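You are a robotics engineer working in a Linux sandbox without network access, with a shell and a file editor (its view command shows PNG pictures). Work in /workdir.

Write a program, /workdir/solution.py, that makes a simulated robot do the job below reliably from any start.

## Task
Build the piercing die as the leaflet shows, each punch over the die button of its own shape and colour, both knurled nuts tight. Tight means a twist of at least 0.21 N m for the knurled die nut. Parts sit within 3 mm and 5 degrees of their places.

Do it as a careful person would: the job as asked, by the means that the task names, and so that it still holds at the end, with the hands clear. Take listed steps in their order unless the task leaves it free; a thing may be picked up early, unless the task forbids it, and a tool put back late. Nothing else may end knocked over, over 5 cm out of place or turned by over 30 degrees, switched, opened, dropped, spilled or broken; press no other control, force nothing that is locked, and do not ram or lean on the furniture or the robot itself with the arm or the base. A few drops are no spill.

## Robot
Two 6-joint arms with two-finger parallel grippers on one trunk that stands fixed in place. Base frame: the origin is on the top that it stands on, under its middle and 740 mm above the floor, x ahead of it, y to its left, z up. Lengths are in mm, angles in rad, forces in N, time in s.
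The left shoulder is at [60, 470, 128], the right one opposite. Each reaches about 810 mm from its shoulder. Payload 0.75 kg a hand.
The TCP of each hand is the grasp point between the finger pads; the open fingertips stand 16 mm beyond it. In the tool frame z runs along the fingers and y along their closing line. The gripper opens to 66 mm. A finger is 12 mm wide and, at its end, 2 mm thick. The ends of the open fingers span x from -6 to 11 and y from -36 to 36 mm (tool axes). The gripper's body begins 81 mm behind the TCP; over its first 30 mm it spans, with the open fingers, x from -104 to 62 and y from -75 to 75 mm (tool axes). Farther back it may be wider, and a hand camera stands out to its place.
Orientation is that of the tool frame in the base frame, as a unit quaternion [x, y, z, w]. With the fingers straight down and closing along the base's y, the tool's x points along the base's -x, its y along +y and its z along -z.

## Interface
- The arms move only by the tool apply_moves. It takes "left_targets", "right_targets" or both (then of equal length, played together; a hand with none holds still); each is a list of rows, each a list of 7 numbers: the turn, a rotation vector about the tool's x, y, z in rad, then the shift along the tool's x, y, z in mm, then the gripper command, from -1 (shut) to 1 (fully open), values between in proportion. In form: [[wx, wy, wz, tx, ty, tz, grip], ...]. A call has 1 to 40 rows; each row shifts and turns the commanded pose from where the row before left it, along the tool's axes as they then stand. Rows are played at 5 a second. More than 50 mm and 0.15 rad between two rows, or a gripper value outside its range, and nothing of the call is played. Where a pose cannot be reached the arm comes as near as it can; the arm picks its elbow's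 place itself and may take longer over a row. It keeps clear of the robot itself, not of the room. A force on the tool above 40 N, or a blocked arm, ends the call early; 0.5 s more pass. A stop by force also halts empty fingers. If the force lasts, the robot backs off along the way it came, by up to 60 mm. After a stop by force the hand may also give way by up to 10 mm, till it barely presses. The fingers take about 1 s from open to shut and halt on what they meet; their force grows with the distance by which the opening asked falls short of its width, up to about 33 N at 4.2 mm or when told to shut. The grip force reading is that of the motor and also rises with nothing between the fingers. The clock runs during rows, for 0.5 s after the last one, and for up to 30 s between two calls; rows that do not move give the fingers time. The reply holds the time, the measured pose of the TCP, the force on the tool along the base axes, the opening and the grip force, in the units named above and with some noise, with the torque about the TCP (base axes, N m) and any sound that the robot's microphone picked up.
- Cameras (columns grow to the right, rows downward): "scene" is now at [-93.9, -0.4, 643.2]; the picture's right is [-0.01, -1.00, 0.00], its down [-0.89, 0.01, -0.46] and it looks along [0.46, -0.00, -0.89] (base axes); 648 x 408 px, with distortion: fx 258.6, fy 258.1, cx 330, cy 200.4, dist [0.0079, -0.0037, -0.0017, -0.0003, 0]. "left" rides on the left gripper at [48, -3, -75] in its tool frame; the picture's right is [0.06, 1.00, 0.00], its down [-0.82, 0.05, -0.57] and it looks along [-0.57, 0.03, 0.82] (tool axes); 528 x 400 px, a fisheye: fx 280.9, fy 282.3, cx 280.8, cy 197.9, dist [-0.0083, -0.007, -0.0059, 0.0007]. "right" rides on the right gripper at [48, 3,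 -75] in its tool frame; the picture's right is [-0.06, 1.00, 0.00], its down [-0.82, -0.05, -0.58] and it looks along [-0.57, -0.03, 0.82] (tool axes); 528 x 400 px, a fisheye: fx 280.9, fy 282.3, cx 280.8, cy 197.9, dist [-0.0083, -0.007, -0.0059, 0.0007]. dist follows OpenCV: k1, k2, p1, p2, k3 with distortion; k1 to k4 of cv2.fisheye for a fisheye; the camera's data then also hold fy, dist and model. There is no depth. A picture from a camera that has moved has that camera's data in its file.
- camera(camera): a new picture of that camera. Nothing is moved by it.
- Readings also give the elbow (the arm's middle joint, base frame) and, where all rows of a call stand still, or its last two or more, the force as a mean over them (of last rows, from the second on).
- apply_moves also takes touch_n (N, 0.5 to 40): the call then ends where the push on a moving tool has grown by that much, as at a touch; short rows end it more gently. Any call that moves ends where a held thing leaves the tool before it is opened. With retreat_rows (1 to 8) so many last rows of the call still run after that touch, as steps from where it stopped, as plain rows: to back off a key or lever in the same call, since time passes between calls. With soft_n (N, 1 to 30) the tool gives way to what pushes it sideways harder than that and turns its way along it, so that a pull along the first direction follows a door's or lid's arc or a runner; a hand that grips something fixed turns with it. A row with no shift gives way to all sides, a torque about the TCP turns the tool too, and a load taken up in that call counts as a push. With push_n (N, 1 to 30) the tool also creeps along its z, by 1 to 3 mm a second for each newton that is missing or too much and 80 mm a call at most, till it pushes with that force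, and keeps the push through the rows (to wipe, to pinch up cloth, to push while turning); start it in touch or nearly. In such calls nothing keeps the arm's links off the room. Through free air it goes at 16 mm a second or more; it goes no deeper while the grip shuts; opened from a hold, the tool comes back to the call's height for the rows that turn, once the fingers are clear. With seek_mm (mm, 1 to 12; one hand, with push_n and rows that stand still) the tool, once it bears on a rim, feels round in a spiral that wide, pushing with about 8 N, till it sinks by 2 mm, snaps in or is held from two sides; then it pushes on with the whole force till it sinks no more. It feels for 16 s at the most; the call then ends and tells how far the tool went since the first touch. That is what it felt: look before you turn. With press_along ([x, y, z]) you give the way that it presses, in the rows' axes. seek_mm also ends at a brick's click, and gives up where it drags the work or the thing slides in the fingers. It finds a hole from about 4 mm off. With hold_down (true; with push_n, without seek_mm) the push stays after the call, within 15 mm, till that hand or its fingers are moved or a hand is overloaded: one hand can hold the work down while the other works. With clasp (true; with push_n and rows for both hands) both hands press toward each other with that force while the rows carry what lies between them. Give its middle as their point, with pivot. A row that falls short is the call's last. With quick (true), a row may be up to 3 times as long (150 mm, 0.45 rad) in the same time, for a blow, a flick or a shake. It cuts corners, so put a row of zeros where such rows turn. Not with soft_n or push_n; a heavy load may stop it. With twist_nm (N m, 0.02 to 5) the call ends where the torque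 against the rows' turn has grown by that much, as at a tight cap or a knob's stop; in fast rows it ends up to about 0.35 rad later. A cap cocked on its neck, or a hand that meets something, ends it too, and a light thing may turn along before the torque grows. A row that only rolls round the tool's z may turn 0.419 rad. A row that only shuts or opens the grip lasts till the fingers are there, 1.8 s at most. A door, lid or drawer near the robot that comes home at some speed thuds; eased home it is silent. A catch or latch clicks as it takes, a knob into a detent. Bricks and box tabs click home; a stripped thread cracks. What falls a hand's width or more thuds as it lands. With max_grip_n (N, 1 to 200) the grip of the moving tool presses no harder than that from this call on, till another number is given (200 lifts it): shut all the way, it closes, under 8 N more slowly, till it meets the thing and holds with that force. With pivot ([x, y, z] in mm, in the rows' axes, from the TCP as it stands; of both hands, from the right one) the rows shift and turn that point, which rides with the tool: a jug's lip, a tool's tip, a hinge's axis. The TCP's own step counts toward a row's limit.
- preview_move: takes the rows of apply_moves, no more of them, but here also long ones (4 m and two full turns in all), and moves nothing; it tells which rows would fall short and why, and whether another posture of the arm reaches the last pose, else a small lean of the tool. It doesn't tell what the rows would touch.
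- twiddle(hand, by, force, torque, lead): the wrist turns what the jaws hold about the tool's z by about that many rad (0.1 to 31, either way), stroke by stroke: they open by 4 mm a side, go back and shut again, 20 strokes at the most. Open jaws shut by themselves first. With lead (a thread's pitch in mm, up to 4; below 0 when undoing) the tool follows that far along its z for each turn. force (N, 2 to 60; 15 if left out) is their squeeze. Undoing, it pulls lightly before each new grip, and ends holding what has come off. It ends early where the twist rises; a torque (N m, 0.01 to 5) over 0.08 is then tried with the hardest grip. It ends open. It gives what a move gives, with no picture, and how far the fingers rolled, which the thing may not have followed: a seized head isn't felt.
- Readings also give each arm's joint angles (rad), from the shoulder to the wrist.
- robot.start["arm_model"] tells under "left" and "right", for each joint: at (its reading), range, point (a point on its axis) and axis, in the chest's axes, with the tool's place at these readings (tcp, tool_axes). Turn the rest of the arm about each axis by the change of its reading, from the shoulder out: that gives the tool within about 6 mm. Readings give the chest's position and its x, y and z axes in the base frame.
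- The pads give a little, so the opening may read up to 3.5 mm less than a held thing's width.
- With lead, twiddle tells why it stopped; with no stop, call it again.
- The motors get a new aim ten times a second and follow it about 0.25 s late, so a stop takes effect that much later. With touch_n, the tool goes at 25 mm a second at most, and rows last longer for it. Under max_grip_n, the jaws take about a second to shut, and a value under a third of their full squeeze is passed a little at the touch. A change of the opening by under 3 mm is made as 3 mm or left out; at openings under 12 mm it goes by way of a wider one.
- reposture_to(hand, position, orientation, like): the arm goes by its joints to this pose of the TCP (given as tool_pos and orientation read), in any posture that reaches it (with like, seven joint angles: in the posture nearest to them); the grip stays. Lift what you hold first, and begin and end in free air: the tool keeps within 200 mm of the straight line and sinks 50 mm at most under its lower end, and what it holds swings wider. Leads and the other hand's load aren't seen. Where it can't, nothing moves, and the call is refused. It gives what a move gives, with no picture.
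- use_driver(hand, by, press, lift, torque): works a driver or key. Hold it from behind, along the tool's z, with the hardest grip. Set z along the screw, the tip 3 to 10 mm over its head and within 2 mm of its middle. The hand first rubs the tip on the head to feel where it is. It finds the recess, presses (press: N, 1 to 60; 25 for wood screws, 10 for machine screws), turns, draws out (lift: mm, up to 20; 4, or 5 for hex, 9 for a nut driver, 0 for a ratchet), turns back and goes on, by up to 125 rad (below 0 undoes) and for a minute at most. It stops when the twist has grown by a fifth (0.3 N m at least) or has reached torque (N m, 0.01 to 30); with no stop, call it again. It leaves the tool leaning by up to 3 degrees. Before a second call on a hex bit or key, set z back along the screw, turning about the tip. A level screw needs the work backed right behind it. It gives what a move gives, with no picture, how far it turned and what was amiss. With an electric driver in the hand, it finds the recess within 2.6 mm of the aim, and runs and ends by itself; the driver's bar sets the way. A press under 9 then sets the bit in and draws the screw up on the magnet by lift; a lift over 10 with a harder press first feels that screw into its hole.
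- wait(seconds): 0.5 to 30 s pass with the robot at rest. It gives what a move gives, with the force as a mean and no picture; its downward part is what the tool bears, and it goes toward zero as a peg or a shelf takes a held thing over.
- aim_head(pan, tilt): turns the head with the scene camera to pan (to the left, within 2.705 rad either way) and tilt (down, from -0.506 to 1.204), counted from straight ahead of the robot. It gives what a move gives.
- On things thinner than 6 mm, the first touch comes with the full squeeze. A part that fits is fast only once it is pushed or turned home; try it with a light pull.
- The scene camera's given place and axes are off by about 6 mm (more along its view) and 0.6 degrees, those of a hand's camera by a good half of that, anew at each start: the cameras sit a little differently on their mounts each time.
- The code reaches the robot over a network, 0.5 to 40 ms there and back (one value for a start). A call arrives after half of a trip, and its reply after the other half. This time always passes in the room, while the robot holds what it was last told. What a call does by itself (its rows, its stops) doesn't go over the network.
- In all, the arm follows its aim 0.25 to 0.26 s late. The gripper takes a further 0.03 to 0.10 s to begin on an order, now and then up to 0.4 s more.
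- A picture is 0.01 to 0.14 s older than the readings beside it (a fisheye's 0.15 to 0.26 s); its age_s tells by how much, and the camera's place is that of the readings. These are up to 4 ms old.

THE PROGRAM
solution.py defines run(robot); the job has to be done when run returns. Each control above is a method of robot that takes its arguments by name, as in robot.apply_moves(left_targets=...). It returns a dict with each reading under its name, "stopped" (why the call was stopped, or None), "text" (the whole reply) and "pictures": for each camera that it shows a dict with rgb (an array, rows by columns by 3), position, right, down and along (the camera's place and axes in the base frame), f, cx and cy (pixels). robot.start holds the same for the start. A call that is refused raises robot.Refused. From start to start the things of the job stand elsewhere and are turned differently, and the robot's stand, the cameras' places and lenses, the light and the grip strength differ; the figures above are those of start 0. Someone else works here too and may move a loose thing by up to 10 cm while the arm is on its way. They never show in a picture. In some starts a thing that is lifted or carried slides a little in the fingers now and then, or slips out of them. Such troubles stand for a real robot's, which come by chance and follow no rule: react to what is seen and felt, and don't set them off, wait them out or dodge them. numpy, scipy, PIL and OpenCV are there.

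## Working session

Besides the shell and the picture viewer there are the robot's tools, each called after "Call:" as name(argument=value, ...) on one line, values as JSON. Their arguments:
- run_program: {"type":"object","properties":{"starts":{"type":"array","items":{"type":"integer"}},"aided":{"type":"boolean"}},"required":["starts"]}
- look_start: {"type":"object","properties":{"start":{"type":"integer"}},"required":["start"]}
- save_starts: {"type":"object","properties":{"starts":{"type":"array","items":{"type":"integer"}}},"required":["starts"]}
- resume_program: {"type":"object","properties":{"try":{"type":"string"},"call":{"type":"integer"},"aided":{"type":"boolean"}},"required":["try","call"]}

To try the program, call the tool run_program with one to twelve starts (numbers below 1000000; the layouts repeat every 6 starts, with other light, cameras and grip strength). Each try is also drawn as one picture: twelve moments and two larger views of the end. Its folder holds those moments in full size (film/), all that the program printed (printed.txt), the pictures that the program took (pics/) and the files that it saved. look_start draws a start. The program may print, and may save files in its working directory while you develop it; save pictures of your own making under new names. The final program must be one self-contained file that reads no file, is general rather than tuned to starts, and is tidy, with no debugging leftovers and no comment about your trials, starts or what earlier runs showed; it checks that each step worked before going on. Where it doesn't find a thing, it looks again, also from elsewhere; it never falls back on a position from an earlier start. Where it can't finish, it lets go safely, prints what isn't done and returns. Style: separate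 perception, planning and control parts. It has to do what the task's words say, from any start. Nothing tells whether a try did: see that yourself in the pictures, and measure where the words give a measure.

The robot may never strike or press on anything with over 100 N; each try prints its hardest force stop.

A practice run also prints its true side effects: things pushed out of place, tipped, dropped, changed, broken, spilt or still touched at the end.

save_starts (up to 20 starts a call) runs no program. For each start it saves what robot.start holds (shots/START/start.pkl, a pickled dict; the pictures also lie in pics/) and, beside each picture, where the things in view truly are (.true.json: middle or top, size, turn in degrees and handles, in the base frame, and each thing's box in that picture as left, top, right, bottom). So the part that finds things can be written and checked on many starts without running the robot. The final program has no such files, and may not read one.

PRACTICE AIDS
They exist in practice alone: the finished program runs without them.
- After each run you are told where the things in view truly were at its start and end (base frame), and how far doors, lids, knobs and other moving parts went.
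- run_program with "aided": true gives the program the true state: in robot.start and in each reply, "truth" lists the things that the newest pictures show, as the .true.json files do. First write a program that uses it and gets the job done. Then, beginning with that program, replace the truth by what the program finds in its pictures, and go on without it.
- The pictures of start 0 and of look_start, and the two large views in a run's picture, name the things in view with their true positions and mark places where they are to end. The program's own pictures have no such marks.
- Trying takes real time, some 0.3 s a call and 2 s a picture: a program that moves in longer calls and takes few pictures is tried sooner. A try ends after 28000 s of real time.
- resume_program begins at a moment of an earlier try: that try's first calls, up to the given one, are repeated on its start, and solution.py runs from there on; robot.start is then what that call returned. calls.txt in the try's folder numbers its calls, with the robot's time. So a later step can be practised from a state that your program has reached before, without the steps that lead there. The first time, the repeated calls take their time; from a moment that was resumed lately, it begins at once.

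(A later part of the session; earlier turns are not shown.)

```bash
cd /workdir; ls -R runs/003_start3; cut -c1-400 runs/003_start3/printed.txt; cat runs/003_start3/calls.txt | cut -c1-200
```

```text
runs/003_start3:
calls.txt
film
film.png
pics
printed.txt
solution.py

runs/003_start3/film:
00_0s.png
01_0s.png
02_5s.png
03_5s.png
04_5s.png
05_11s.png
06_11s.png
07_18s.png
08_18s.png
09_18s.png
10_23s.png
11_23s.png

runs/003_start3/pics:
000_left.json
000_left.png
000_right.json
000_right.png
000_scene.json
000_scene.png
014_left.json
014_left.png
017_left.json
017_left.png
019_left.json
019_left.png
021_left.json
021_left.png
024_left.json
024_left.png
026_left.json
026_left.png
028_left.json
028_left.png
/workdir/runs/003_start3 ['.link', 'solution.py', 'printed.txt', 'pics'] 3.13.15 (main, Aug  5 2026, 12:25:43) [GCC 15.3.0] 2 True
['Refused', 'start']
dict_keys(['stopped', 'text', 'time_s', 'left_tool_pos', 'left_orientation', 'left_force', 'left_wrist_torque', 'left_finger_gap', 'left_gripper_force', 'left_joint angles', 'left_elbow', 'right_tool_pos', 'right_orientation', 'right_force', 'right_wrist_torque', 'right_finger_gap', 'right_gripper_force', 'right_joint angles', 'right_elbow', 'chest position', 'chest axes', 'head pan, tilt', 'truth
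[{'name': 'die pillar', 'centre': [230.0, 355.0, 56.0], 'size': [16.0, 16.0, 101.0], 'yaw': -90.0, 'tilt': 0, 'foot_top_z': [5.0, 106.0]}, {'name': 'die pillar', 'centre': [230.0, 317.0, 56.0], 'size': [16.0, 16.0, 101.0], 'yaw': -90.0, 'tilt': 0, 'foot_top_z': [5.0, 106.0]}, {'name': 'round die button', 'centre': [58.0, 159.0, 10.0], 'size': [24.0, 24.0, 20.0], 'yaw': -92.0, 'tilt': 0, 'foot_top_
0.7 [263.  405.1 295.6] [-0.23  0.46  0.  ] [-2.2, 2.2, -3.0] None []
dt 0.4492499828338623
1.5 [263.  405.1 295.6] [-0.23  0.46  0.  ] [-1.8, 1.9, -4.3] None []
dt 0.44353413581848145
2.2 [263.  405.1 295.6] [-0.23  0.46  0.  ] [-1.6, 1.7, -3.8] None []
dt 0.42781996726989746
time_s: 2.2
left_tool_pos: [263.0, 405.1, 295.6]
left_orientation: [0.0, 1.0, 0.002, -0.004]
left_force: [-1.6, 1.7, -3.8]
left_mean force: [-1.86, 2.14, -3.43]
left_wrist_torque: [-0.17, -0.2, -0.04]
left_finger_gap: 66.0
left_gripper_force: 0.1
left_joint angles: [0.311, -0.449, 0.0, 1.78, -0.002, 1.819, 0.309]
left_elbow: [-12.9, 493.2, 424.0]
right_tool_pos: [395.6, -469.6, 204.3]
right_orientation: [0.0, 1.0, 0.0, -0.005]
right_force: [-0.6, -0.3, 1.7]
right_mean force: [-0.07, 0.03, 1.28]
right_wrist_torque: [0.0, 0.21, -0.05]
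right_finger_gap: 66.0
right_gripper_force: 0.1
right_joint angles: [0.002, -0.07, 0.0, 1.731, 0.0, 1.491, 0.002]
right_elbow: [98.7, -470.1, 430.9]
left joints allow a turn about the tool's z of: [3.316, -2.618]
chest position: [0.0, -0.1, 128.0]
chest axes: [[1.0, 0.0, 0.0], [0.0, 1.0, 0.0], [0.0, 0.0, 1.0]]
head pan, tilt: [0.012, 1.115]
dict_keys(['stopped', 'text', 'time_s', 'left_tool_pos', 'left_orientation', 'left_force', 'left_mean force', 'left_wrist_torque', 'left_finger_gap', 'left_gripper_force', 'left_joint angles', 'left_elbow', 'right_tool_pos', 'right_orientation', 'right_force', 'right_mean force', 'right_wrist_torque', 'right_finger_gap', 'right_gripper_force', 'right_joint angles', 'right_elbow', "left joints allo
2.9 [263.  405.  295.6] [-0.23  0.46  0.11] [1.0, 0.5, -0.8] None []
3.6 [262.7 404.5 295.6] [-0.23  0.46  0.11] [3.5, 0.6, 0.7] None []
4.4 [262.5 404.6 295.6] [-0.34  0.46  0.11] [7.5, -2.0, 5.9] None []
5.1 [262.2 404.  295.7] [-0.34  0.46  0.11] [6.9, -0.6, 4.4] None []
5.8 [262.2 404.  295.7] [-0.34  0.46  0.11] [5.5, -1.3, 4.0] None []
6.5 [262.2 404.  295.7] [-0.34  0.46  0.11] [2.5, -1.4, 1.1] None []
7.3 [262.2 404.  295.7] [-0.34  0.46  0.11] [-1.0, -1.7, -1.3] None []
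8.0 [262.2 404.2 295.7] [-0.34  0.46  0.11] [-4.2, -0.3, -3.6] None []
9.7 [231.9 330.6 221. ] [ 0.   -0.34 -0.11] [4.4, -2.7, 6.5] None []
(230, 330, 220) 0 0
cam dt 0.6904089450836182 dict_keys(['stopped', 'text', 'taken', 'truth', 'pictures'])
11.5 [199.  230.6 182.9] [  0.35 -20.04  -0.12] [1.2, -0.4, 6.7] None []
(200, 230, 180) 0 -20
cam dt 0.8265297412872314 dict_keys(['stopped', 'text', 'taken', 'truth', 'pictures'])
12.8 [151.5 230.  148.6] [ -0.12 -20.04  -0.12] [1.5, 2.1, 0.7] None []
(150, 230, 150) 0 -20
cam dt 0.608102560043335 dict_keys(['stopped', 'text', 'taken', 'truth', 'pictures'])
14.8 [ 59.3 152.9 145.9] [ -0.81 -20.15   0.12] [2.1, 10.1, -2.1] None []
(60, 150, 150) 0 -20
cam dt 0.6001498699188232 dict_keys(['stopped', 'text', 'taken', 'truth', 'pictures'])
18.1 [148.2  99.6 150.8] [ 0.25 -0.13 90.16] [-3.9, 12.8, -6.4] None []
(150, 100, 150) -90 0
cam dt 1.0094609260559082 dict_keys(['stopped', 'text', 'taken', 'truth', 'pictures'])
19.7 [150.5  36.6 124.5] [ 15.47 -16.24  89.39] [0.7, -2.2, 7.0] None []
(150, 40, 120) -90 -20
cam dt 0.7640230655670166 dict_keys(['stopped', 'text', 'taken', 'truth', 'pictures'])
23.0 [150.5   2.4 114.5] [ -0.46 -19.45   0.35] [-0.9, 19.0, -3.2] None []
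(150, 0, 120) 0 -20
cam dt 0.6573631763458252 dict_keys(['stopped', 'text', 'taken', 'truth', 'pictures'])
taken
[{'name': 'die pillar', 'centre': [230.0, 355.0, 56.0], 'size': [16.0, 16.0, 101.0], 'yaw': -90.0, 'tilt': 0, 'foot_top_z': [5.0, 106.0]}, {'name': 'die pillar', 'centre': [230.0, 317.0, 56.0], 'size': [16.0, 16.0, 101.0], 'yaw': -90.0, 'tilt': 0, 'foot_top_z': [5.0, 106.0]}, {'name': 'round die button', 'centre': [58.0, 159.0, 10.0], 'size': [24.0, 24.0, 20.0], 'yaw': -92.0, 'tilt': 0, 'foot_top_
1 0.7 s apply_moves
2 1.5 s apply_moves
3 2.2 s apply_moves
4 2.9 s apply_moves
5 3.6 s apply_moves
6 4.4 s apply_moves
7 5.1 s apply_moves
8 5.8 s apply_moves
9 6.5 s apply_moves
10 7.3 s apply_moves
11 8.0 s apply_moves
12 9.7 s apply_moves
13 9.8 s camera
14 11.5 s apply_moves
15 11.5 s camera
16 12.8 s apply_moves
17 12.8 s camera
18 14.8 s apply_moves
19 14.8 s camera
20 18.1 s apply_moves
21 18.1 s camera
22 19.7 s apply_moves
23 19.7 s camera
24 23.0 s apply_moves
25 23.1 s camera
```

View /workdir/runs/003_start3/film.png

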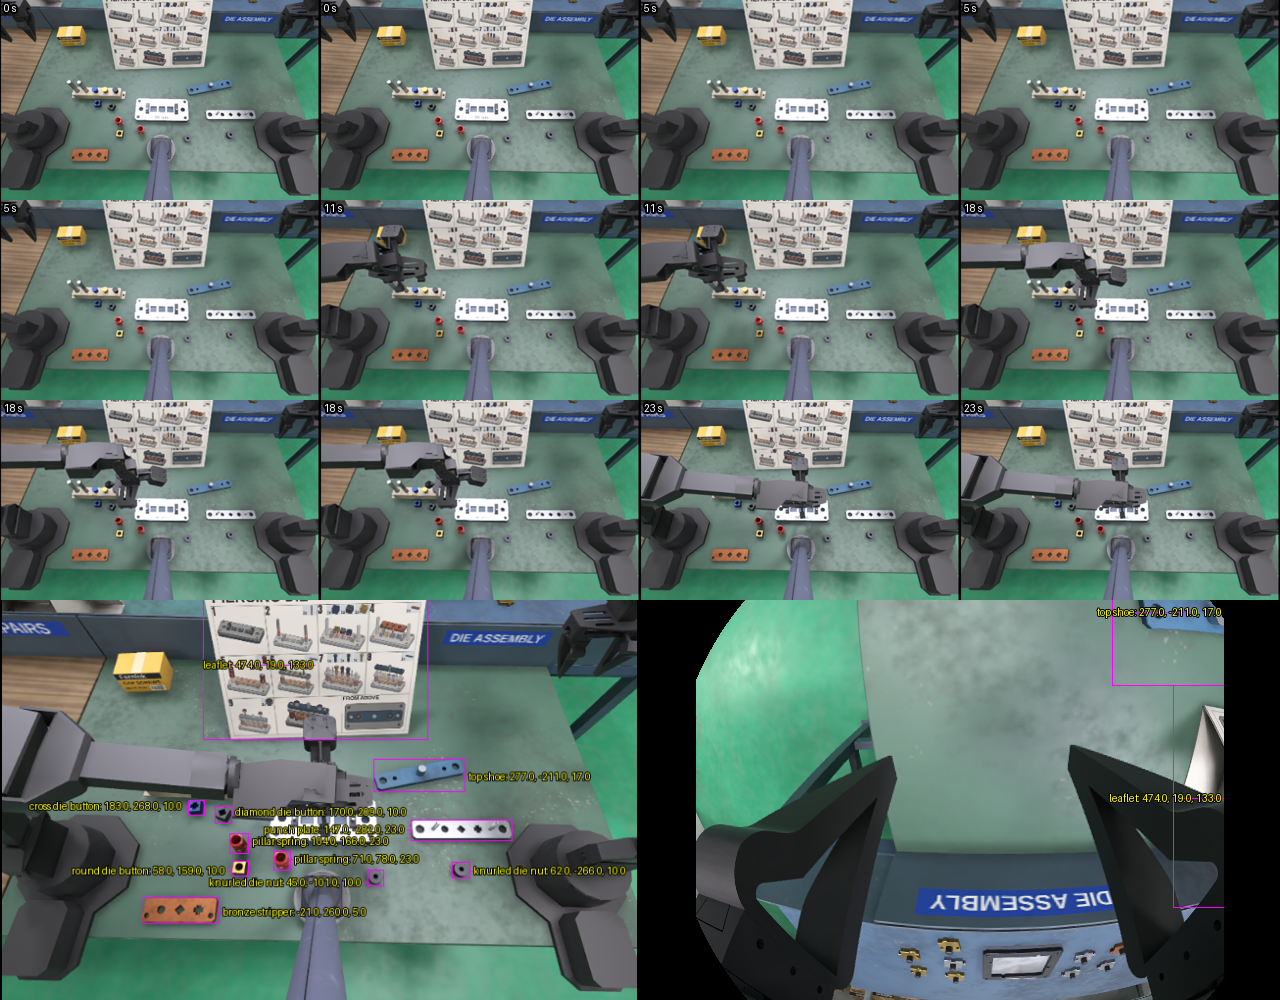

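```bash
cd /workdir; mkdir -p dev; cat > dev/mont.py <<'EOF'
import sys
from PIL import Image, ImageDraw
def mont(files,out,cols=3,scale=1.0,crop=None):
    ims=[Image.open(f).convert('RGB') for f in files]
    if crop: ims=[im.crop(crop) for im in ims]
    w=int(max(i.width for i in ims)*scale);h=int(max(i.height for i in ims)*scale)
    cols=min(cols,len(ims))
    W=Image.new('RGB',(w*cols,h*((len(ims)+cols-1)//cols)))
    for i,(im,f) in enumerate(zip(ims,files)):
        im=im.resize((int(im.width*scale),int(im.height*scale)),Image.LANCZOS)
        ImageDraw.Draw(im).text((3,3),f.split('/')[-1],fill=(255,255,0))
        W.paste(im,(w*(i%cols),h*(i//cols)))
    W.save(out)
if __name__=='__main__':
    import argparse
    p=argparse.ArgumentParser();p.add_argument('files',nargs='+');p.add_argument('-c',type=int,default=3);p.add_argument('-s',type=float,default=1);p.add_argument('-o',default='/workdir/pics/m.png');p.add_argument('-k',default=None)
    a=p.parse_args(); mont(a.files,a.o,a.c,a.s,tuple(map(int,a.k.split(','))) if a.k else None)
EOF
python3 dev/mont.py runs/003_start3/pics/0{17,19,21,24,26,28}_left.png -c 3
```

```text
(no output)
```

View /workdir/pics/m.png

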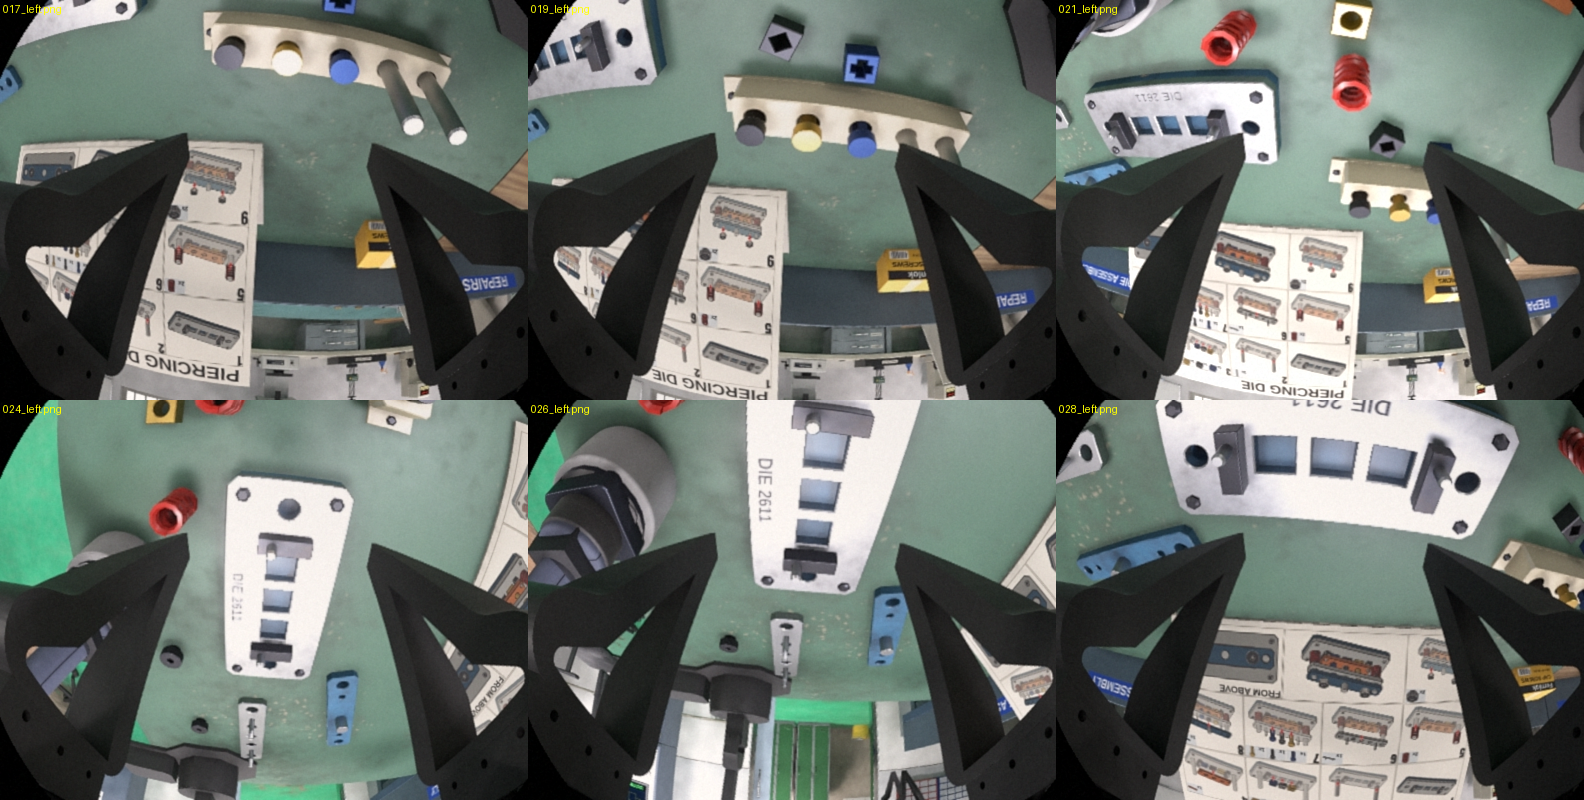

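```bash
cd /workdir; cat > dev/probe.py <<'EOF'
import numpy as np, time, os, sys, pickle
from scipy.spatial.transform import Rotation as Rot
np.set_printoptions(precision=2,suppress=True,linewidth=200)
def pose(r,h): return Rot.from_quat(r[h+'_orientation']).as_matrix(), np.array(r[h+'_tool_pos'],float)
def down(yaw,tilt=0,roll=0):
    return Rot.from_euler('z',yaw,degrees=True).as_matrix()@np.diag([-1.,1,-1])@Rot.from_euler('y',tilt,degrees=True).as_matrix()@Rot.from_euler('x',roll,degrees=True).as_matrix()
def rows(R0,p0,R1,p1,g,step=30):
    w=Rot.from_matrix(R0.T@R1).as_rotvec()
    n=int(max(1,np.ceil(np.linalg.norm(p1-p0)/step),np.ceil(np.linalg.norm(w)/0.14)))
    out=[];R=R0
    for i in range(n):
        out.append([*map(float,w/n),*map(float,R.T@(p1-p0)/n),g]); R=R@Rot.from_rotvec(w/n).as_matrix()
    return out
class P:
    def __init__(s,robot):
        s.robot=robot; s.r=robot.start; s.log=[dict(kind='start',r=robot.start)]
        s.cmd={h:pose(s.r,h) for h in('left','right')}; s.g={'left':1,'right':1}
    def go(s,h,p,R=None,g=None,still=1,step=30,quiet=False,**k):
        if g is not None: s.g[h]=g
        R0,p0=s.cmd[h]; p=np.array(p,float); R=R0 if R is None else R
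        rr=rows(R0,p0,R,p,s.g[h],step)+[[0,0,0,0,0,0,s.g[h]]]*still
        while rr:
            s.r=s.robot.apply_moves(**{h+'_targets':rr[:40]},**k); rr=rr[40:]
        s.cmd[h]=(R,p)
        s.log.append(dict(kind='move',hand=h,cmd=(R,p),r=s.r))
        if not quiet: s.show(h)
        return s.r
    def show(s,h):
        Rm,pm=pose(s.r,h); R,p=s.cmd[h]
        print(h[0],s.r['time_s'],pm,'err',pm-p,Rot.from_matrix(Rm@R.T).as_rotvec(degrees=True),'F',s.r[h+'_force'],'gap',s.r[h+'_finger_gap'],s.r[h+'_gripper_force'],s.r['stopped'] or '')
    def pic(s,c):
        r=s.robot.camera(camera=c); s.log.append(dict(kind='pic',cam=c,pic=r['pictures'][c],r=s.r,truth=r.get('truth'))); return r['pictures'][c]
    def view(s,h,target,dist,yaw,tilt,pic=True):
        R=down(yaw,tilt); along=R@np.array([-.57,0,.82]); up=-R@np.array([-.82,0,-.57])
        d=along*np.cos(.33)+up*np.sin(.33)
        cam=np.array(target,float)-d*dist
        s.go(h,cam-R@np.array([48,0,-75.]),R,still=2)
        if pic: return s.pic(h)
    def save(s): pickle.dump(s.log,open('log.pkl','wb'))
EOF
cat > solution.py <<'EOF'
import sys; sys.path.insert(0,'/workdir/dev')
from probe import *
def run(robot):
    p=P(robot)
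    try:
        L,Rr='left','right'
        p.go(L,(230,300,230),down(0))
        # die from many sides
        for yaw,tilt,dist,t in [(0,15,230,(150,0,20)),(0,15,170,(150,0,20)),(0,0,170,(150,40,20)),(0,0,170,(150,-40,20)),(-45,10,200,(150,0,20)),(-90,15,230,(150,0,20)),(-90,15,170,(150,50,20)),(-90,15,170,(150,-50,20)),(-90,-15,220,(150,0,20)),(-135,10,200,(150,0,20)),(-180,10,200,(150,0,20)),(-180,-20,220,(150,0,20)),(-135,-20,220,(150,0,20))]:
            p.view(L,t,dist,yaw,tilt)
        p.go(L,(150,200,200),down(-90))
        for yaw,tilt,dist,t in [(-90,15,140,(58,159,20)),(-90,15,150,(104,166,40)),(-90,15,160,(175,240,20)),(0,15,170,(175,240,20)),(0,0,190,(230,240,50)),(0,-10,190,(230,330,90)),(0,15,170,(-21,260,10)),(-90,15,170,(-21,260,10))]:
            p.view(L,t,dist,yaw,tilt)
        p.go(L,(250,400,250),down(0))
        p.go(Rr,(250,-300,250),down(0))
        for yaw,tilt,dist,t in [(0,15,190,(277,-211,10)),(0,-15,190,(277,-211,10)),(90,10,190,(277,-211,10)),(90,10,190,(147,-282,10)),(0,15,190,(147,-282,10)),(0,-15,190,(147,-282,10)),(0,15,150,(147,-240,10)),(0,15,150,(147,-320,10)),(0,15,130,(62,-266,19)),(45,-15,170,(62,-266,19)),(90,15,130,(45,-101,19)),(90,15,230,(150,0,20)),(45,10,200,(150,0,20)),(0,15,200,(150,0,20)),(135,10,200,(150,0,20)),(180,10,200,(150,0,20))]:
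            p.view(Rr,t,dist,yaw,tilt)
        p.go(Rr,(250,-100,200),down(90))
        p.go(Rr,(300,0,200),down(0,-30))
        p.pic(Rr)
        p.go(Rr,(280,-100,200),down(0,-40))
        p.pic(Rr)
    finally: p.save()
EOF
```

```text
(no output)
```

Call:
run_program(starts=[3])

```text
start 3: the program ran to its end; ended at 97 s after 83 calls; force stops 0; side effects: none; picture: runs/004_start3/film.png
truly, at the start (base frame, mm): die pillar middle [230.0, 355.0, 56.0], turned -90.0 degrees; die pillar middle [230.0, 317.0, 56.0], turned -90.0 degrees; round die button middle [58.0, 159.0, 10.0], turned -92.0 degrees; diamond die button middle [170.0, 209.0, 10.0], turned -110.0 degrees; cross die button middle [183.0, 268.0, 10.0], turned -85.0 degrees; bronze stripper middle [-21.0, 260.0, 5.0], turned -89.0 degrees; pillar spring middle [104.0, 166.0, 23.0], turned -75.0 degrees; pillar spring middle [71.0, 78.0, 23.0], turned -91.0 degrees; punch plate middle [147.0, -282.0, 23.0], turned -89.0 degrees; round piercing punch middle [230.0, 235.0, 30.0], turned -90.0 degrees; diamond piercing punch middle [230.0, 193.0, 30.0], turned -90.0 degrees; cross piercing punch middle [230.0, 277.0, 30.0], turned -90.0 degrees; top shoe middle [277.0, -211.0, 17.0], turned -76.0 degrees; knurled die nut middle [45.0, -101.0, 10.0], turned 76.0 degrees; knurled die nut middle [62.0, -266.0, 10.0], turned 110.0 degrees; screw carton middle [545.0, 460.0, 30.0], turned -85.0 degrees
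truly, at the end (base frame, mm): die pillar middle [230.0, 355.0, 56.0], turned -90.0 degrees; die pillar middle [230.0, 317.0, 56.0], turned -90.0 degrees; round die button middle [58.0, 159.0, 10.0], turned -92.0 degrees; diamond die button middle [170.0, 209.0, 10.0], turned -110.0 degrees; cross die button middle [183.0, 268.0, 10.0], turned -85.0 degrees; bronze stripper middle [-21.0, 260.0, 5.0], turned -89.0 degrees; pillar spring middle [104.0, 166.0, 23.0], turned -75.0 degrees; pillar spring middle [71.0, 78.0, 23.0], turned -91.0 degrees; punch plate middle [147.0, -282.0, 23.0], turned -89.0 degrees; round piercing punch middle [230.0, 235.0, 30.0], turned -90.0 degrees; diamond piercing punch middle [230.0, 193.0, 30.0], turned -90.0 degrees; cross piercing punch middle [230.0, 277.0, 30.0], turned -90.0 degrees; top shoe middle [277.0, -211.0, 17.0], turned -76.0 degrees; knurled die nut middle [45.0, -101.0, 10.0], turned 76.0 degrees; knurled die nut middle [62.0, -266.0, 10.0], turned 110.0 degrees; leaflet middle [474.0, 19.0, 133.0], turned -86.0 degrees
01 -0.1  -0.11] F [5.9, -8.9, 4.0] gap 66.0 0.1 
l 43.4 [  6.8 280.7  95.3] err [ 3.5  20.7   0.42] [-0.5  -0.86 -0.28] F [1.5, 0.4, 8.1] gap 66.0 0.1 
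l 46.8 [-17.8 259.6  92.4] err [ 3.2  23.9  -2.48] [ 0.11 -0.71  0.4 ] F [4.4, 10.7, -3.4] gap 66.0 0.1 
l 49.9 [247.5 423.1 248.7] err [-2.5 23.1 -1.3] [ 0.   -0.23 -0.46] F [-7.9, 1.5, -10.1] gap 66.0 0.1 
r 52.2 [ 250.5 -300.   242.7] err [ 0.5  0.  -7.3] [-1.15  0.92  0.  ] F [2.6, 0.7, -8.6] gap 66.0 0.1 
r 54.4 [ 300.3 -214.1  115.5] err [-0.68 -3.1   0.65] [-0.8  -0.52  0.1 ] F [-10.5, -8.3, -0.4] gap 66.0 0.1 
r 56.1 [ 247.5 -211.9  106.6] err [ 2.15 -0.9  -6.2 ] [-1.59  0.18 -0.21] F [6.5, 12.2, 0.7] gap 66.0 0.1 
r 59.5 [ 277.4 -198.6  116. ] err [ 0.4  -2.35 -0.54] [-0.22 -0.68 -0.35] F [-7.3, -12.0, -2.1] gap 66.0 0.0 
r 61.4 [ 150.7 -267.7  112.2] err [ 3.7  -0.45 -4.34] [-1.12 -0.72  0.14] F [6.3, 12.2, -1.7] gap 66.0 0.1 
r 64.8 [ 172.3 -282.6  111.4] err [ 1.32 -0.6  -3.45] [-1.22  0.06  0.39] F [8.2, 10.5, 0.2] gap 66.0 0.1 
r 66.5 [ 117.  -282.   109.8] err [ 1.65  0.   -3.  ] [-0.8  -0.51 -0.1 ] F [2.0, 13.1, -0.8] gap 66.0 0.0 
r 68.3 [ 172.8 -242.7   75.1] err [ 1.19 -2.7   0.19] [-0.34 -0.99  0.04] F [-5.5, -6.8, 0.4] gap 66.0 0.1 
r 69.8 [ 173.6 -319.3   71.7] err [ 1.99  0.7  -3.21] [-0.58 -0.3  -0.04] F [8.7, 10.3, -3.4] gap 66.0 0.0 
r 71.6 [  90.1 -267.3   63.8] err [ 3.18 -1.3  -0.14] [ 0.01 -1.11  0.11] F [1.0, -3.5, 4.9] gap 66.0 0.0 
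r 74.0 [  48.8 -280.7  100.5] err [ 1.93  0.43 -4.16] [-0.87 -1.15 -0.23] F [-2.1, 13.0, -1.6] gap 66.0 0.1 
r 76.3 [ 48.5 -80.7  59.8] err [ 3.5  -4.62 -4.14] [-0.53 -1.08 -0.1 ] F [-0.3, -15.9, -0.9] gap 66.0 0.0 
r 78.5 [149.6  23.5 158.9] err [-0.4   0.14 -5.89] [-0.85 -0.73  0.01] F [-5.3, -29.4, -8.3] gap 66.0 0.1 
r 80.6 [160.7   9.4 113.6] err [  0.99  -0.31 -22.88] [-3.14 -0.35  0.4 ] F [5.6, 27.9, 2.8] gap 66.0 0.0 
r 82.8 [175.2  -0.3 113.7] err [  1.37  -0.3  -21.14] [-2.94 -0.28  0.5 ] F [7.3, 23.9, 1.3] gap 66.0 0.1 
r 87.1 [142.9   9.  113.9] err [  2.61  -0.71 -22.58] [-3.   -0.82 -0.32] F [3.3, 25.9, 1.6] gap 66.0 0.1 
r 89.3 [139.4  -0.5 116. ] err [  3.13  -0.5  -20.48] [-2.63 -0.57 -0.23] F [1.2, 21.7, 0.7] gap 66.0 0.0 
r 92.4 [252.4 -95.6 186.1] err [  2.4   4.4 -13.9] [-1.94 -0.32  0.65] F [7.7, 17.1, 2.2] gap 66.0 0.0 
r 95.5 [300.6  -1.6 197. ] err [ 0.6 -1.6 -3. ] [-0.81 -0.27  0.38] F [-4.9, -21.5, -6.4] gap 66.0 0.0 
r 97.1 [282.  -97.6 188.1] err [  2.    2.4 -11.9] [-2.46 -0.13 -0.28] F [5.5, 17.2, 2.0] gap 66.0 0.0
```

```bash
cd /workdir; head -24 runs/004_start3/printed.txt; ls runs/004_start3/pics | grep png | tr '\n' ' '; python3 dev/mont.py $(ls runs/004_start3/pics/*_left.png | sed -n 2,13p) -c 3
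```

```text
l 1.8 [230.  301.7 233.6] err [0.  1.7 3.6] [-0.11 -0.46 -0.11] F [0.7, 0.9, 6.9] gap 66.0 0.0 
l 4.9 [174.9   2.  160.3] err [ 1.54  2.   -4.49] [ 0.7  -0.86  0.02] F [-7.6, 21.6, -6.9] gap 66.0 0.0 
l 6.2 [175.2   0.  104.2] err [ 0.9   0.   -0.68] [ 0.36 -0.52  0.07] F [-0.7, 1.4, 3.8] gap 66.0 0.0 
l 7.6 [153.7  41.   93.6] err [  2.2    1.   -14.68] [ 2.06 -0.11  0.11] F [4.6, -19.2, 0.3] gap 66.0 0.1 
l 9.2 [153.6 -38.  105.1] err [ 2.1   2.   -3.18] [ 0.57 -0.34  0.  ] F [-3.5, 22.0, -3.9] gap 66.0 0.1 
l 11.3 [159.5  -9.1 132.8] err [-0.21  0.61 -3.68] [ 0.85 -0.55  0.07] F [-6.7, 24.3, -6.9] gap 66.0 0.0 
l 13.5 [151.7 -23.1 161.5] err [ 1.7   0.26 -3.29] [ 0.36 -0.28  0.29] F [-4.1, 30.7, -9.6] gap 66.0 0.0 
l 15.0 [150.1  26.5  87.8] err [  0.1    0.8  -17.08] [ 2.09  0.02 -0.16] F [3.5, -23.0, 0.3] gap 66.0 0.0 
l 16.4 [153.2 -51.4 101.3] err [ 3.2  22.9  -3.58] [ 0.53 -0.27  0.21] F [-1.4, 15.0, -1.7] gap 66.0 0.0 
l 18.6 [149.5  68.7 136.4] err [ -0.5   21.66 -12.11] [ 1.93 -0.39  0.13] F [3.2, -16.8, 0.6] gap 66.0 0.1 
l 21.0 [141.1  14.1 133.4] err [ 0.81 23.81 -3.08] [ 0.31 -0.32  0.35] F [-0.7, 14.5, -2.7] gap 66.0 0.0 
l 23.1 [138.4  21.2 120.8] err [  2.13  21.2  -15.68] [ 2.37 -0.33  0.55] F [2.5, -20.3, 1.6] gap 66.0 0.0 
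l 24.9 [208.1  23.6 141.4] err [ 0.04 23.6  -2.52] [ 0.7  -0.77 -0.01] F [-9.6, 18.4, -5.5] gap 66.0 0.1 
l 27.0 [192.9  62.  131.5] err [  1.85  20.95 -12.42] [ 1.56  0.2  -0.26] F [8.3, -15.0, 0.3] gap 66.0 0.1 
l 29.2 [151.2 219.1 195.5] err [ 1.2 19.1 -4.5] [ 0.73 -0.08 -0.  ] F [5.5, -11.7, 2.7] gap 66.0 0.0 
l 31.3 [ 60.4 160.1  72.2] err [ 2.4  25.87 -2.73] [ 0.77 -0.65 -0.  ] F [0.6, 12.4, 0.4] gap 66.0 0.0 
l 32.6 [103.6 166.8  93. ] err [ -0.4   25.41 -11.91] [ 2.01 -0.26  0.13] F [-1.0, -0.2, -9.6] gap 66.0 0.1 
l 34.4 [176.  237.2  89.5] err [ 1.   21.65 -5.4 ] [ 1.26 -0.02  0.16] F [4.3, -12.8, -0.4] gap 66.0 0.0 
l 37.8 [200.5 261.7 101.4] err [ 1.2  21.7  -3.48] [ 0.88  0.51 -0.35] F [7.1, -7.8, -0.8] gap 66.0 0.0 
l 39.1 [227.1 263.6 149.9] err [ 1.07 23.6  -7.59] [ 1.15  0.57 -0.23] F [2.1, -0.7, -7.5] gap 66.0 0.0 
l 40.9 [208.9 349.7 193.7] err [ 1.48 19.7  -1.46] [ 0.01 -0.1  -0.11] F [5.9, -8.9, 4.0] gap 66.0 0.1 
l 43.4 [  6.8 280.7  95.3] err [ 3.5  20.7   0.42] [-0.5  -0.86 -0.28] F [1.5, 0.4, 8.1] gap 66.0 0.1 
l 46.8 [-17.8 259.6  92.4] err [ 3.2  23.9  -2.48] [ 0.11 -0.71  0.4 ] F [4.4, 10.7, -3.4] gap 66.0 0.1 
l 49.9 [247.5 423.1 248.7] err [-2.5 23.1 -1.3] [ 0.   -0.23 -0.46] F [-7.9, 1.5, -10.1] gap 66.0 0.1 
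000_left.png 000_right.png 000_scene.png 003_left.png 006_left.png 008_left.png 010_left.png 013_left.png 015_left.png 017_left.png 020_left.png 022_left.png 024_left.png 027_left.png 029_left.png 031_left.png 035_left.png 037_left.png 040_left.png 042_left.png 044_left.png 047_left.png 049_left.png 052_left.png 057_right.png 059_right.png 062_right.png 064_right.png 067_right.png 069_right.png 071_right.png 074_right.png 076_right.png 078_right.png 081_right.png 083_right.png 085_right.png 088_right.png 090_right.png 093_right.png 097_right.png 099_right.png 
```

View /workdir/pics/m.png

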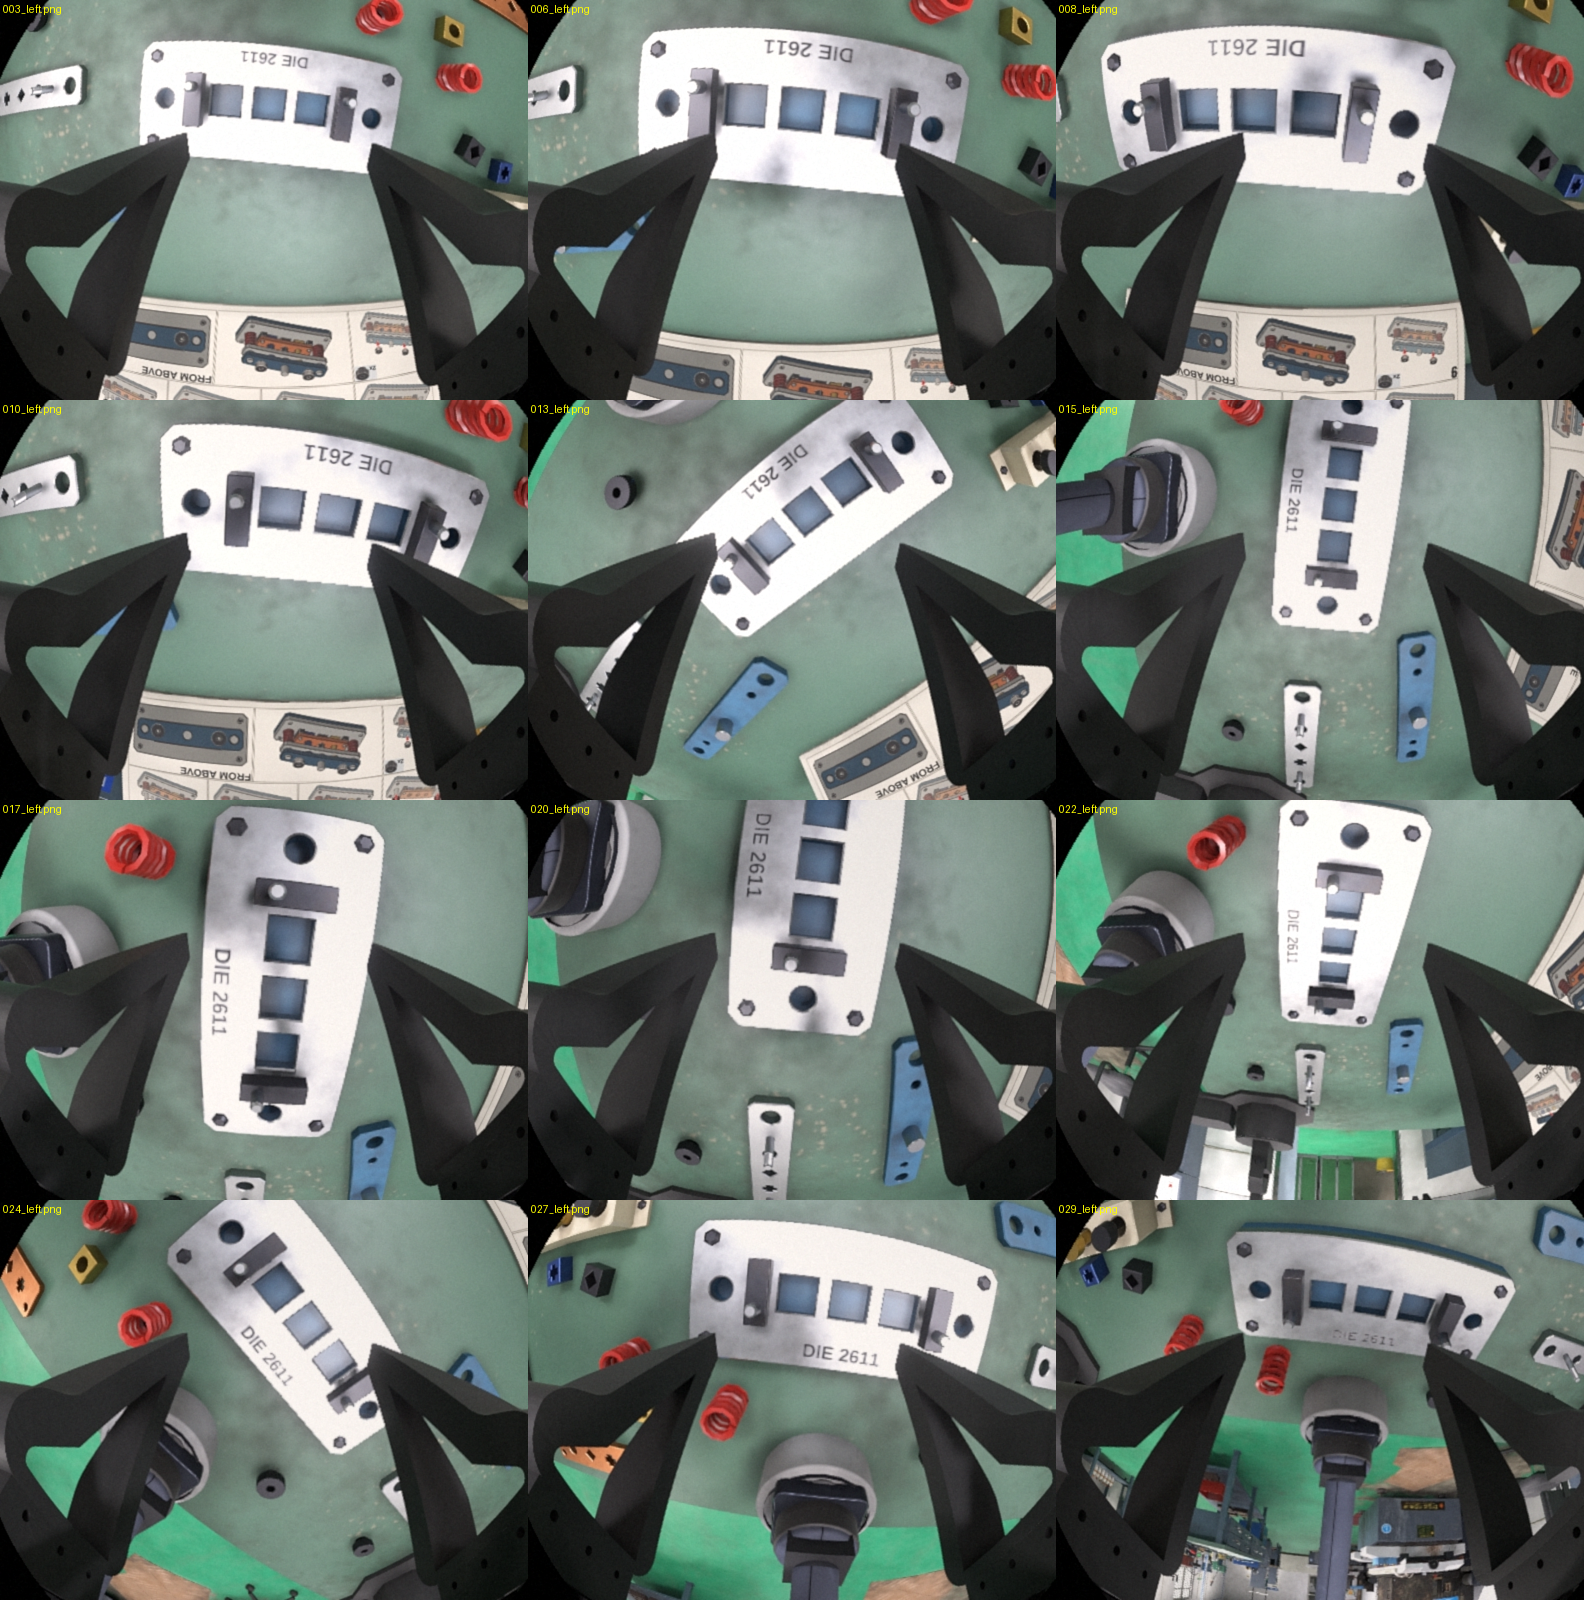

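```bash
cd /workdir; python3 -c "
import pickle
L=pickle.load(open('runs/004_start3/log.pkl','rb'))
M=[l for l in L if l['kind']=='move']
for i in (6,7,8,9): print(M[i]['cmd'][1]); print('\n'.join(x for x in M[i]['r']['text'].split('\n') if not x.startswith('right')))
"; python3 dev/mont.py runs/004_start3/pics/0{35,37,40,42,44,47,49,52}_left.png -c 2 -s 1.5 -k 0,0,528,260
```

```text
[150.         -23.35962066 164.79342874]
time_s: 13.5
left_tool_pos: [151.7, -23.1, 161.5]
left_orientation: [0.699, 0.703, 0.096, -0.093]
left_force: [-4.1, 30.7, -9.6]
left_mean force: [-4.54, 29.96, -8.66]
left_wrist_torque: [-0.42, 0.0, -0.01]
left_finger_gap: 66.0
left_gripper_force: 0.0
left_joint angles: [1.405, 0.826, 0.0, 0.522, -0.054, 2.058, -0.178]
left_elbow: [103.0, 213.1, 288.1]
left joints allow a turn about the tool's z of: [2.793, -3.142]
chest position: [0.0, -0.1, 128.0]
chest axes: [[1.0, 0.0, 0.0], [0.0, 1.0, 0.0], [0.0, 0.0, 1.0]]
head pan, tilt: [0.012, 1.115]
[150.         25.7029731 104.8818166]
time_s: 15.0
left_tool_pos: [150.1, 26.5, 87.8]
left_orientation: [0.7, 0.698, 0.105, -0.105]
left_force: [3.5, -23.0, 0.3]
left_mean force: [3.94, -23.29, -0.06]
left_wrist_torque: [0.36, 0.05, 0.01]
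left_finger_gap: 66.0
left_gripper_force: 0.0
left_joint angles: [1.395, 0.593, 0.0, 1.194, -0.052, 1.649, -0.178]
left_elbow: [98.1, 256.0, 343.0]
left joints allow a turn about the tool's z of: [2.793, -3.142]
chest position: [0.0, -0.1, 128.0]
chest axes: [[1.0, 0.0, 0.0], [0.0, 1.0, 0.0], [0.0, 0.0, 1.0]]
head pan, tilt: [0.012, 1.115]
[150.        -74.2970269 104.8818166]
time_s: 16.4
left_tool_pos: [153.2, -51.4, 101.3]
left_orientation: [0.699, 0.702, 0.097, -0.094]
left_force: [-1.4, 15.0, -1.7]
left_wrist_torque: [-0.36, -0.01, -0.02]
left_finger_gap: 66.0
left_gripper_force: 0.0
left_joint angles: [1.412, 1.054, 0.0, 0.284, -0.052, 2.07, -0.175]
left_elbow: [106.1, 182.8, 224.9]
left hand out of reach, approached as far as the arm can: row 4 (row 4: the arm is stretched; short by 22.0 mm and 0.0 rad)
left joints allow a turn about the tool's z of: [2.793, -3.142]
chest position: [0.0, -0.1, 128.0]
chest axes: [[1.0, 0.0, 0.0], [0.0, 1.0, 0.0], [0.0, 0.0, 1.0]]
head pan, tilt: [0.012, 1.115]
[150.          47.03875218 148.50521876]
time_s: 18.6
left_tool_pos: [149.5, 68.7, 136.4]
left_orientation: [0.702, 0.703, -0.078, 0.083]
left_force: [3.2, -16.8, 0.6]
left_mean force: [2.79, -14.6, 1.16]
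left_wrist_torque: [0.38, 0.04, 0.0]
left_finger_gap: 66.0
left_gripper_force: 0.1
left_joint angles: [1.328, 0.073, 0.0, 1.808, 0.054, 1.038, -0.264]
left_elbow: [80.1, 390.8, 423.0]
left joints allow a turn about the tool's z of: [2.793, -3.316]
chest position: [0.0, -0.1, 128.0]
chest axes: [[1.0, 0.0, 0.0], [0.0, 1.0, 0.0], [0.0, 0.0, 1.0]]
head pan, tilt: [0.012, 1.115]
```

View /workdir/pics/m.png

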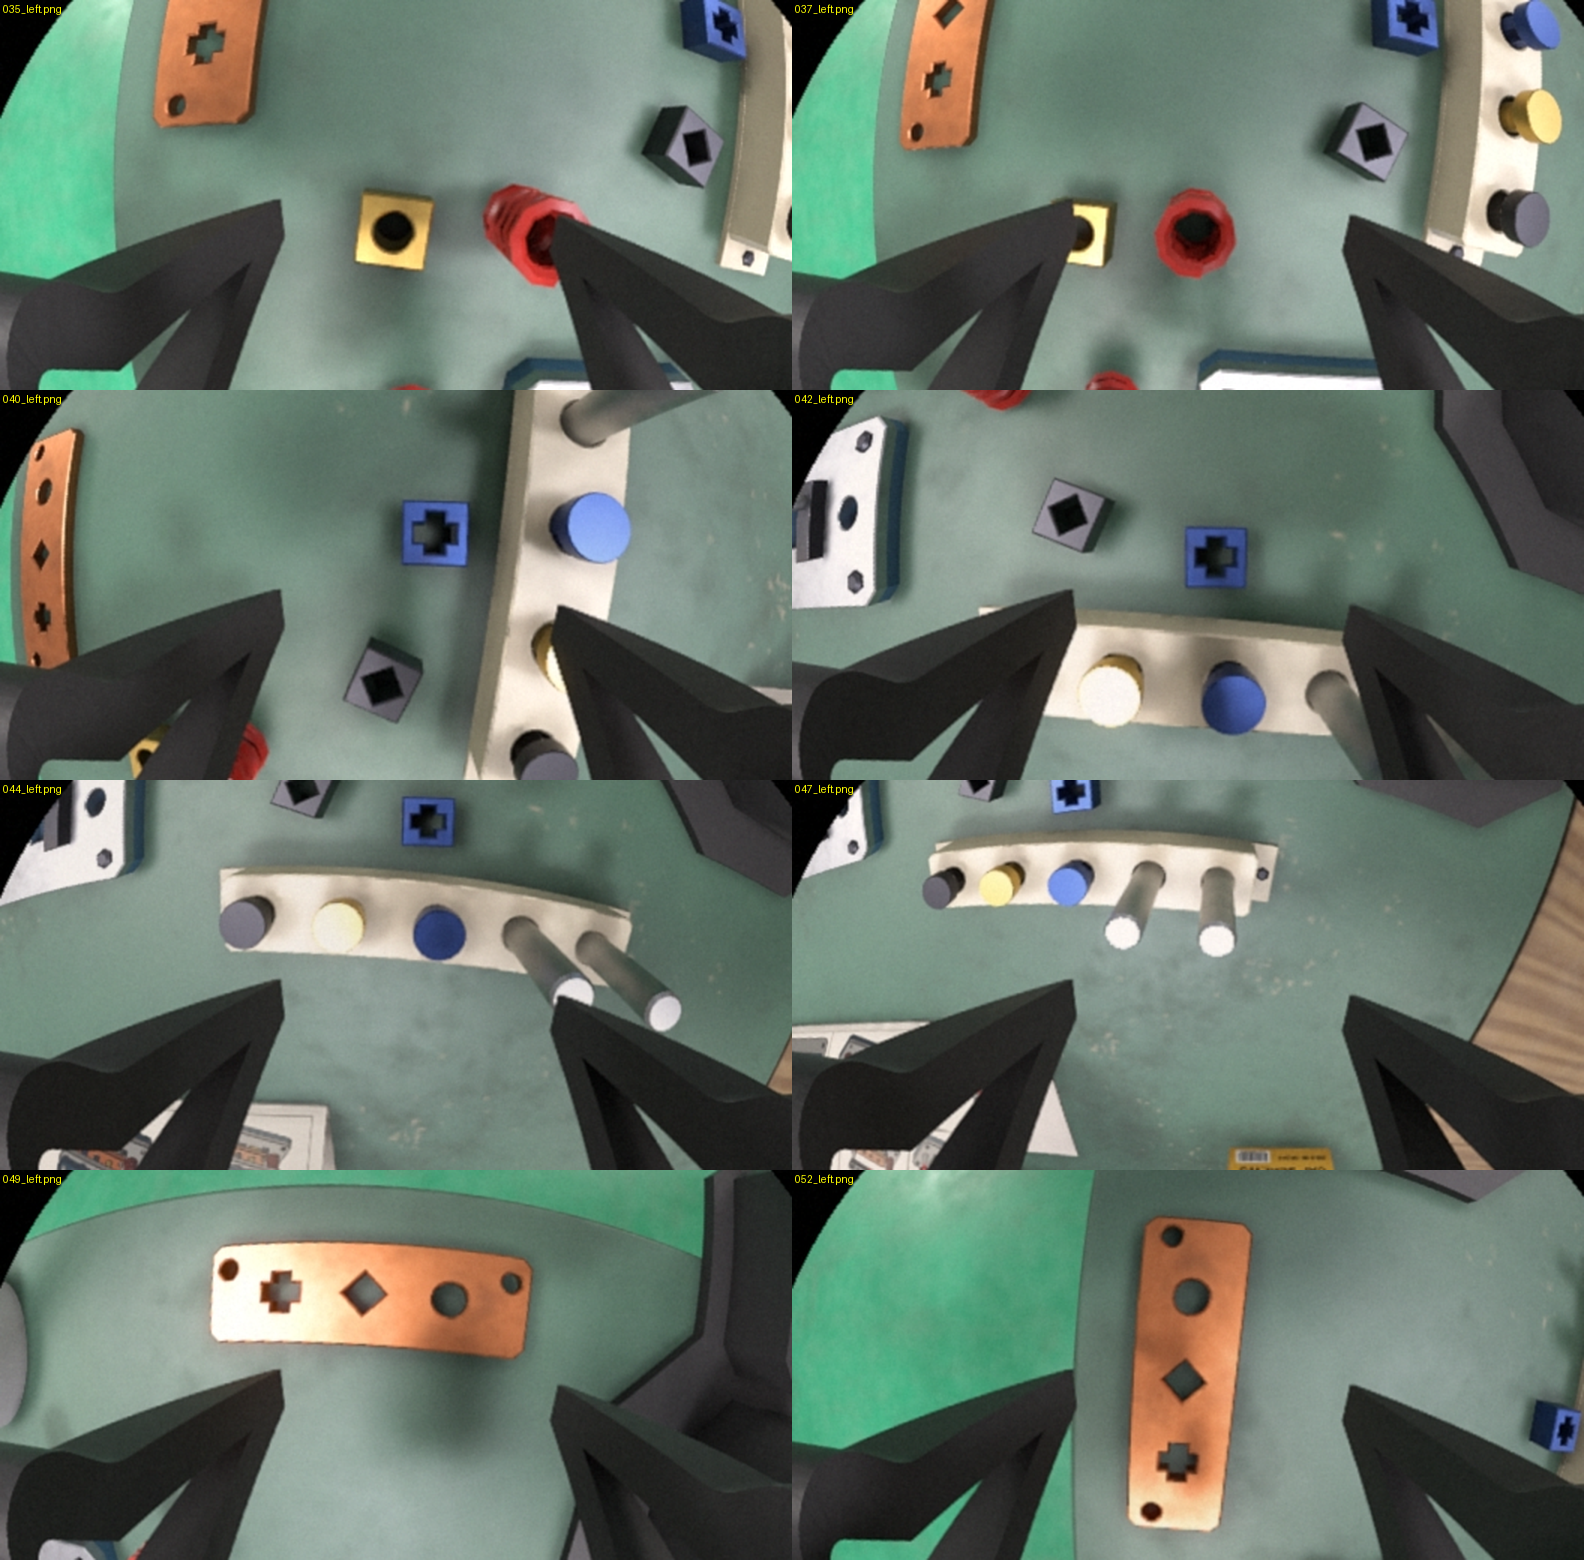

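```bash
cd /workdir; python3 dev/mont.py runs/004_start3/pics/0{57,59,62,67,69,71,74,76,78,81}_right.png -c 2 -s 1.5 -k 0,0,528,220; python3 -c "
from PIL import Image
a=Image.open('/workdir/runs/004_start3/pics/097_right.png').rotate(180).resize((1584,1200),Image.LANCZOS); a.save('/workdir/pics/m2.png')"
```

```text
(no output)
```

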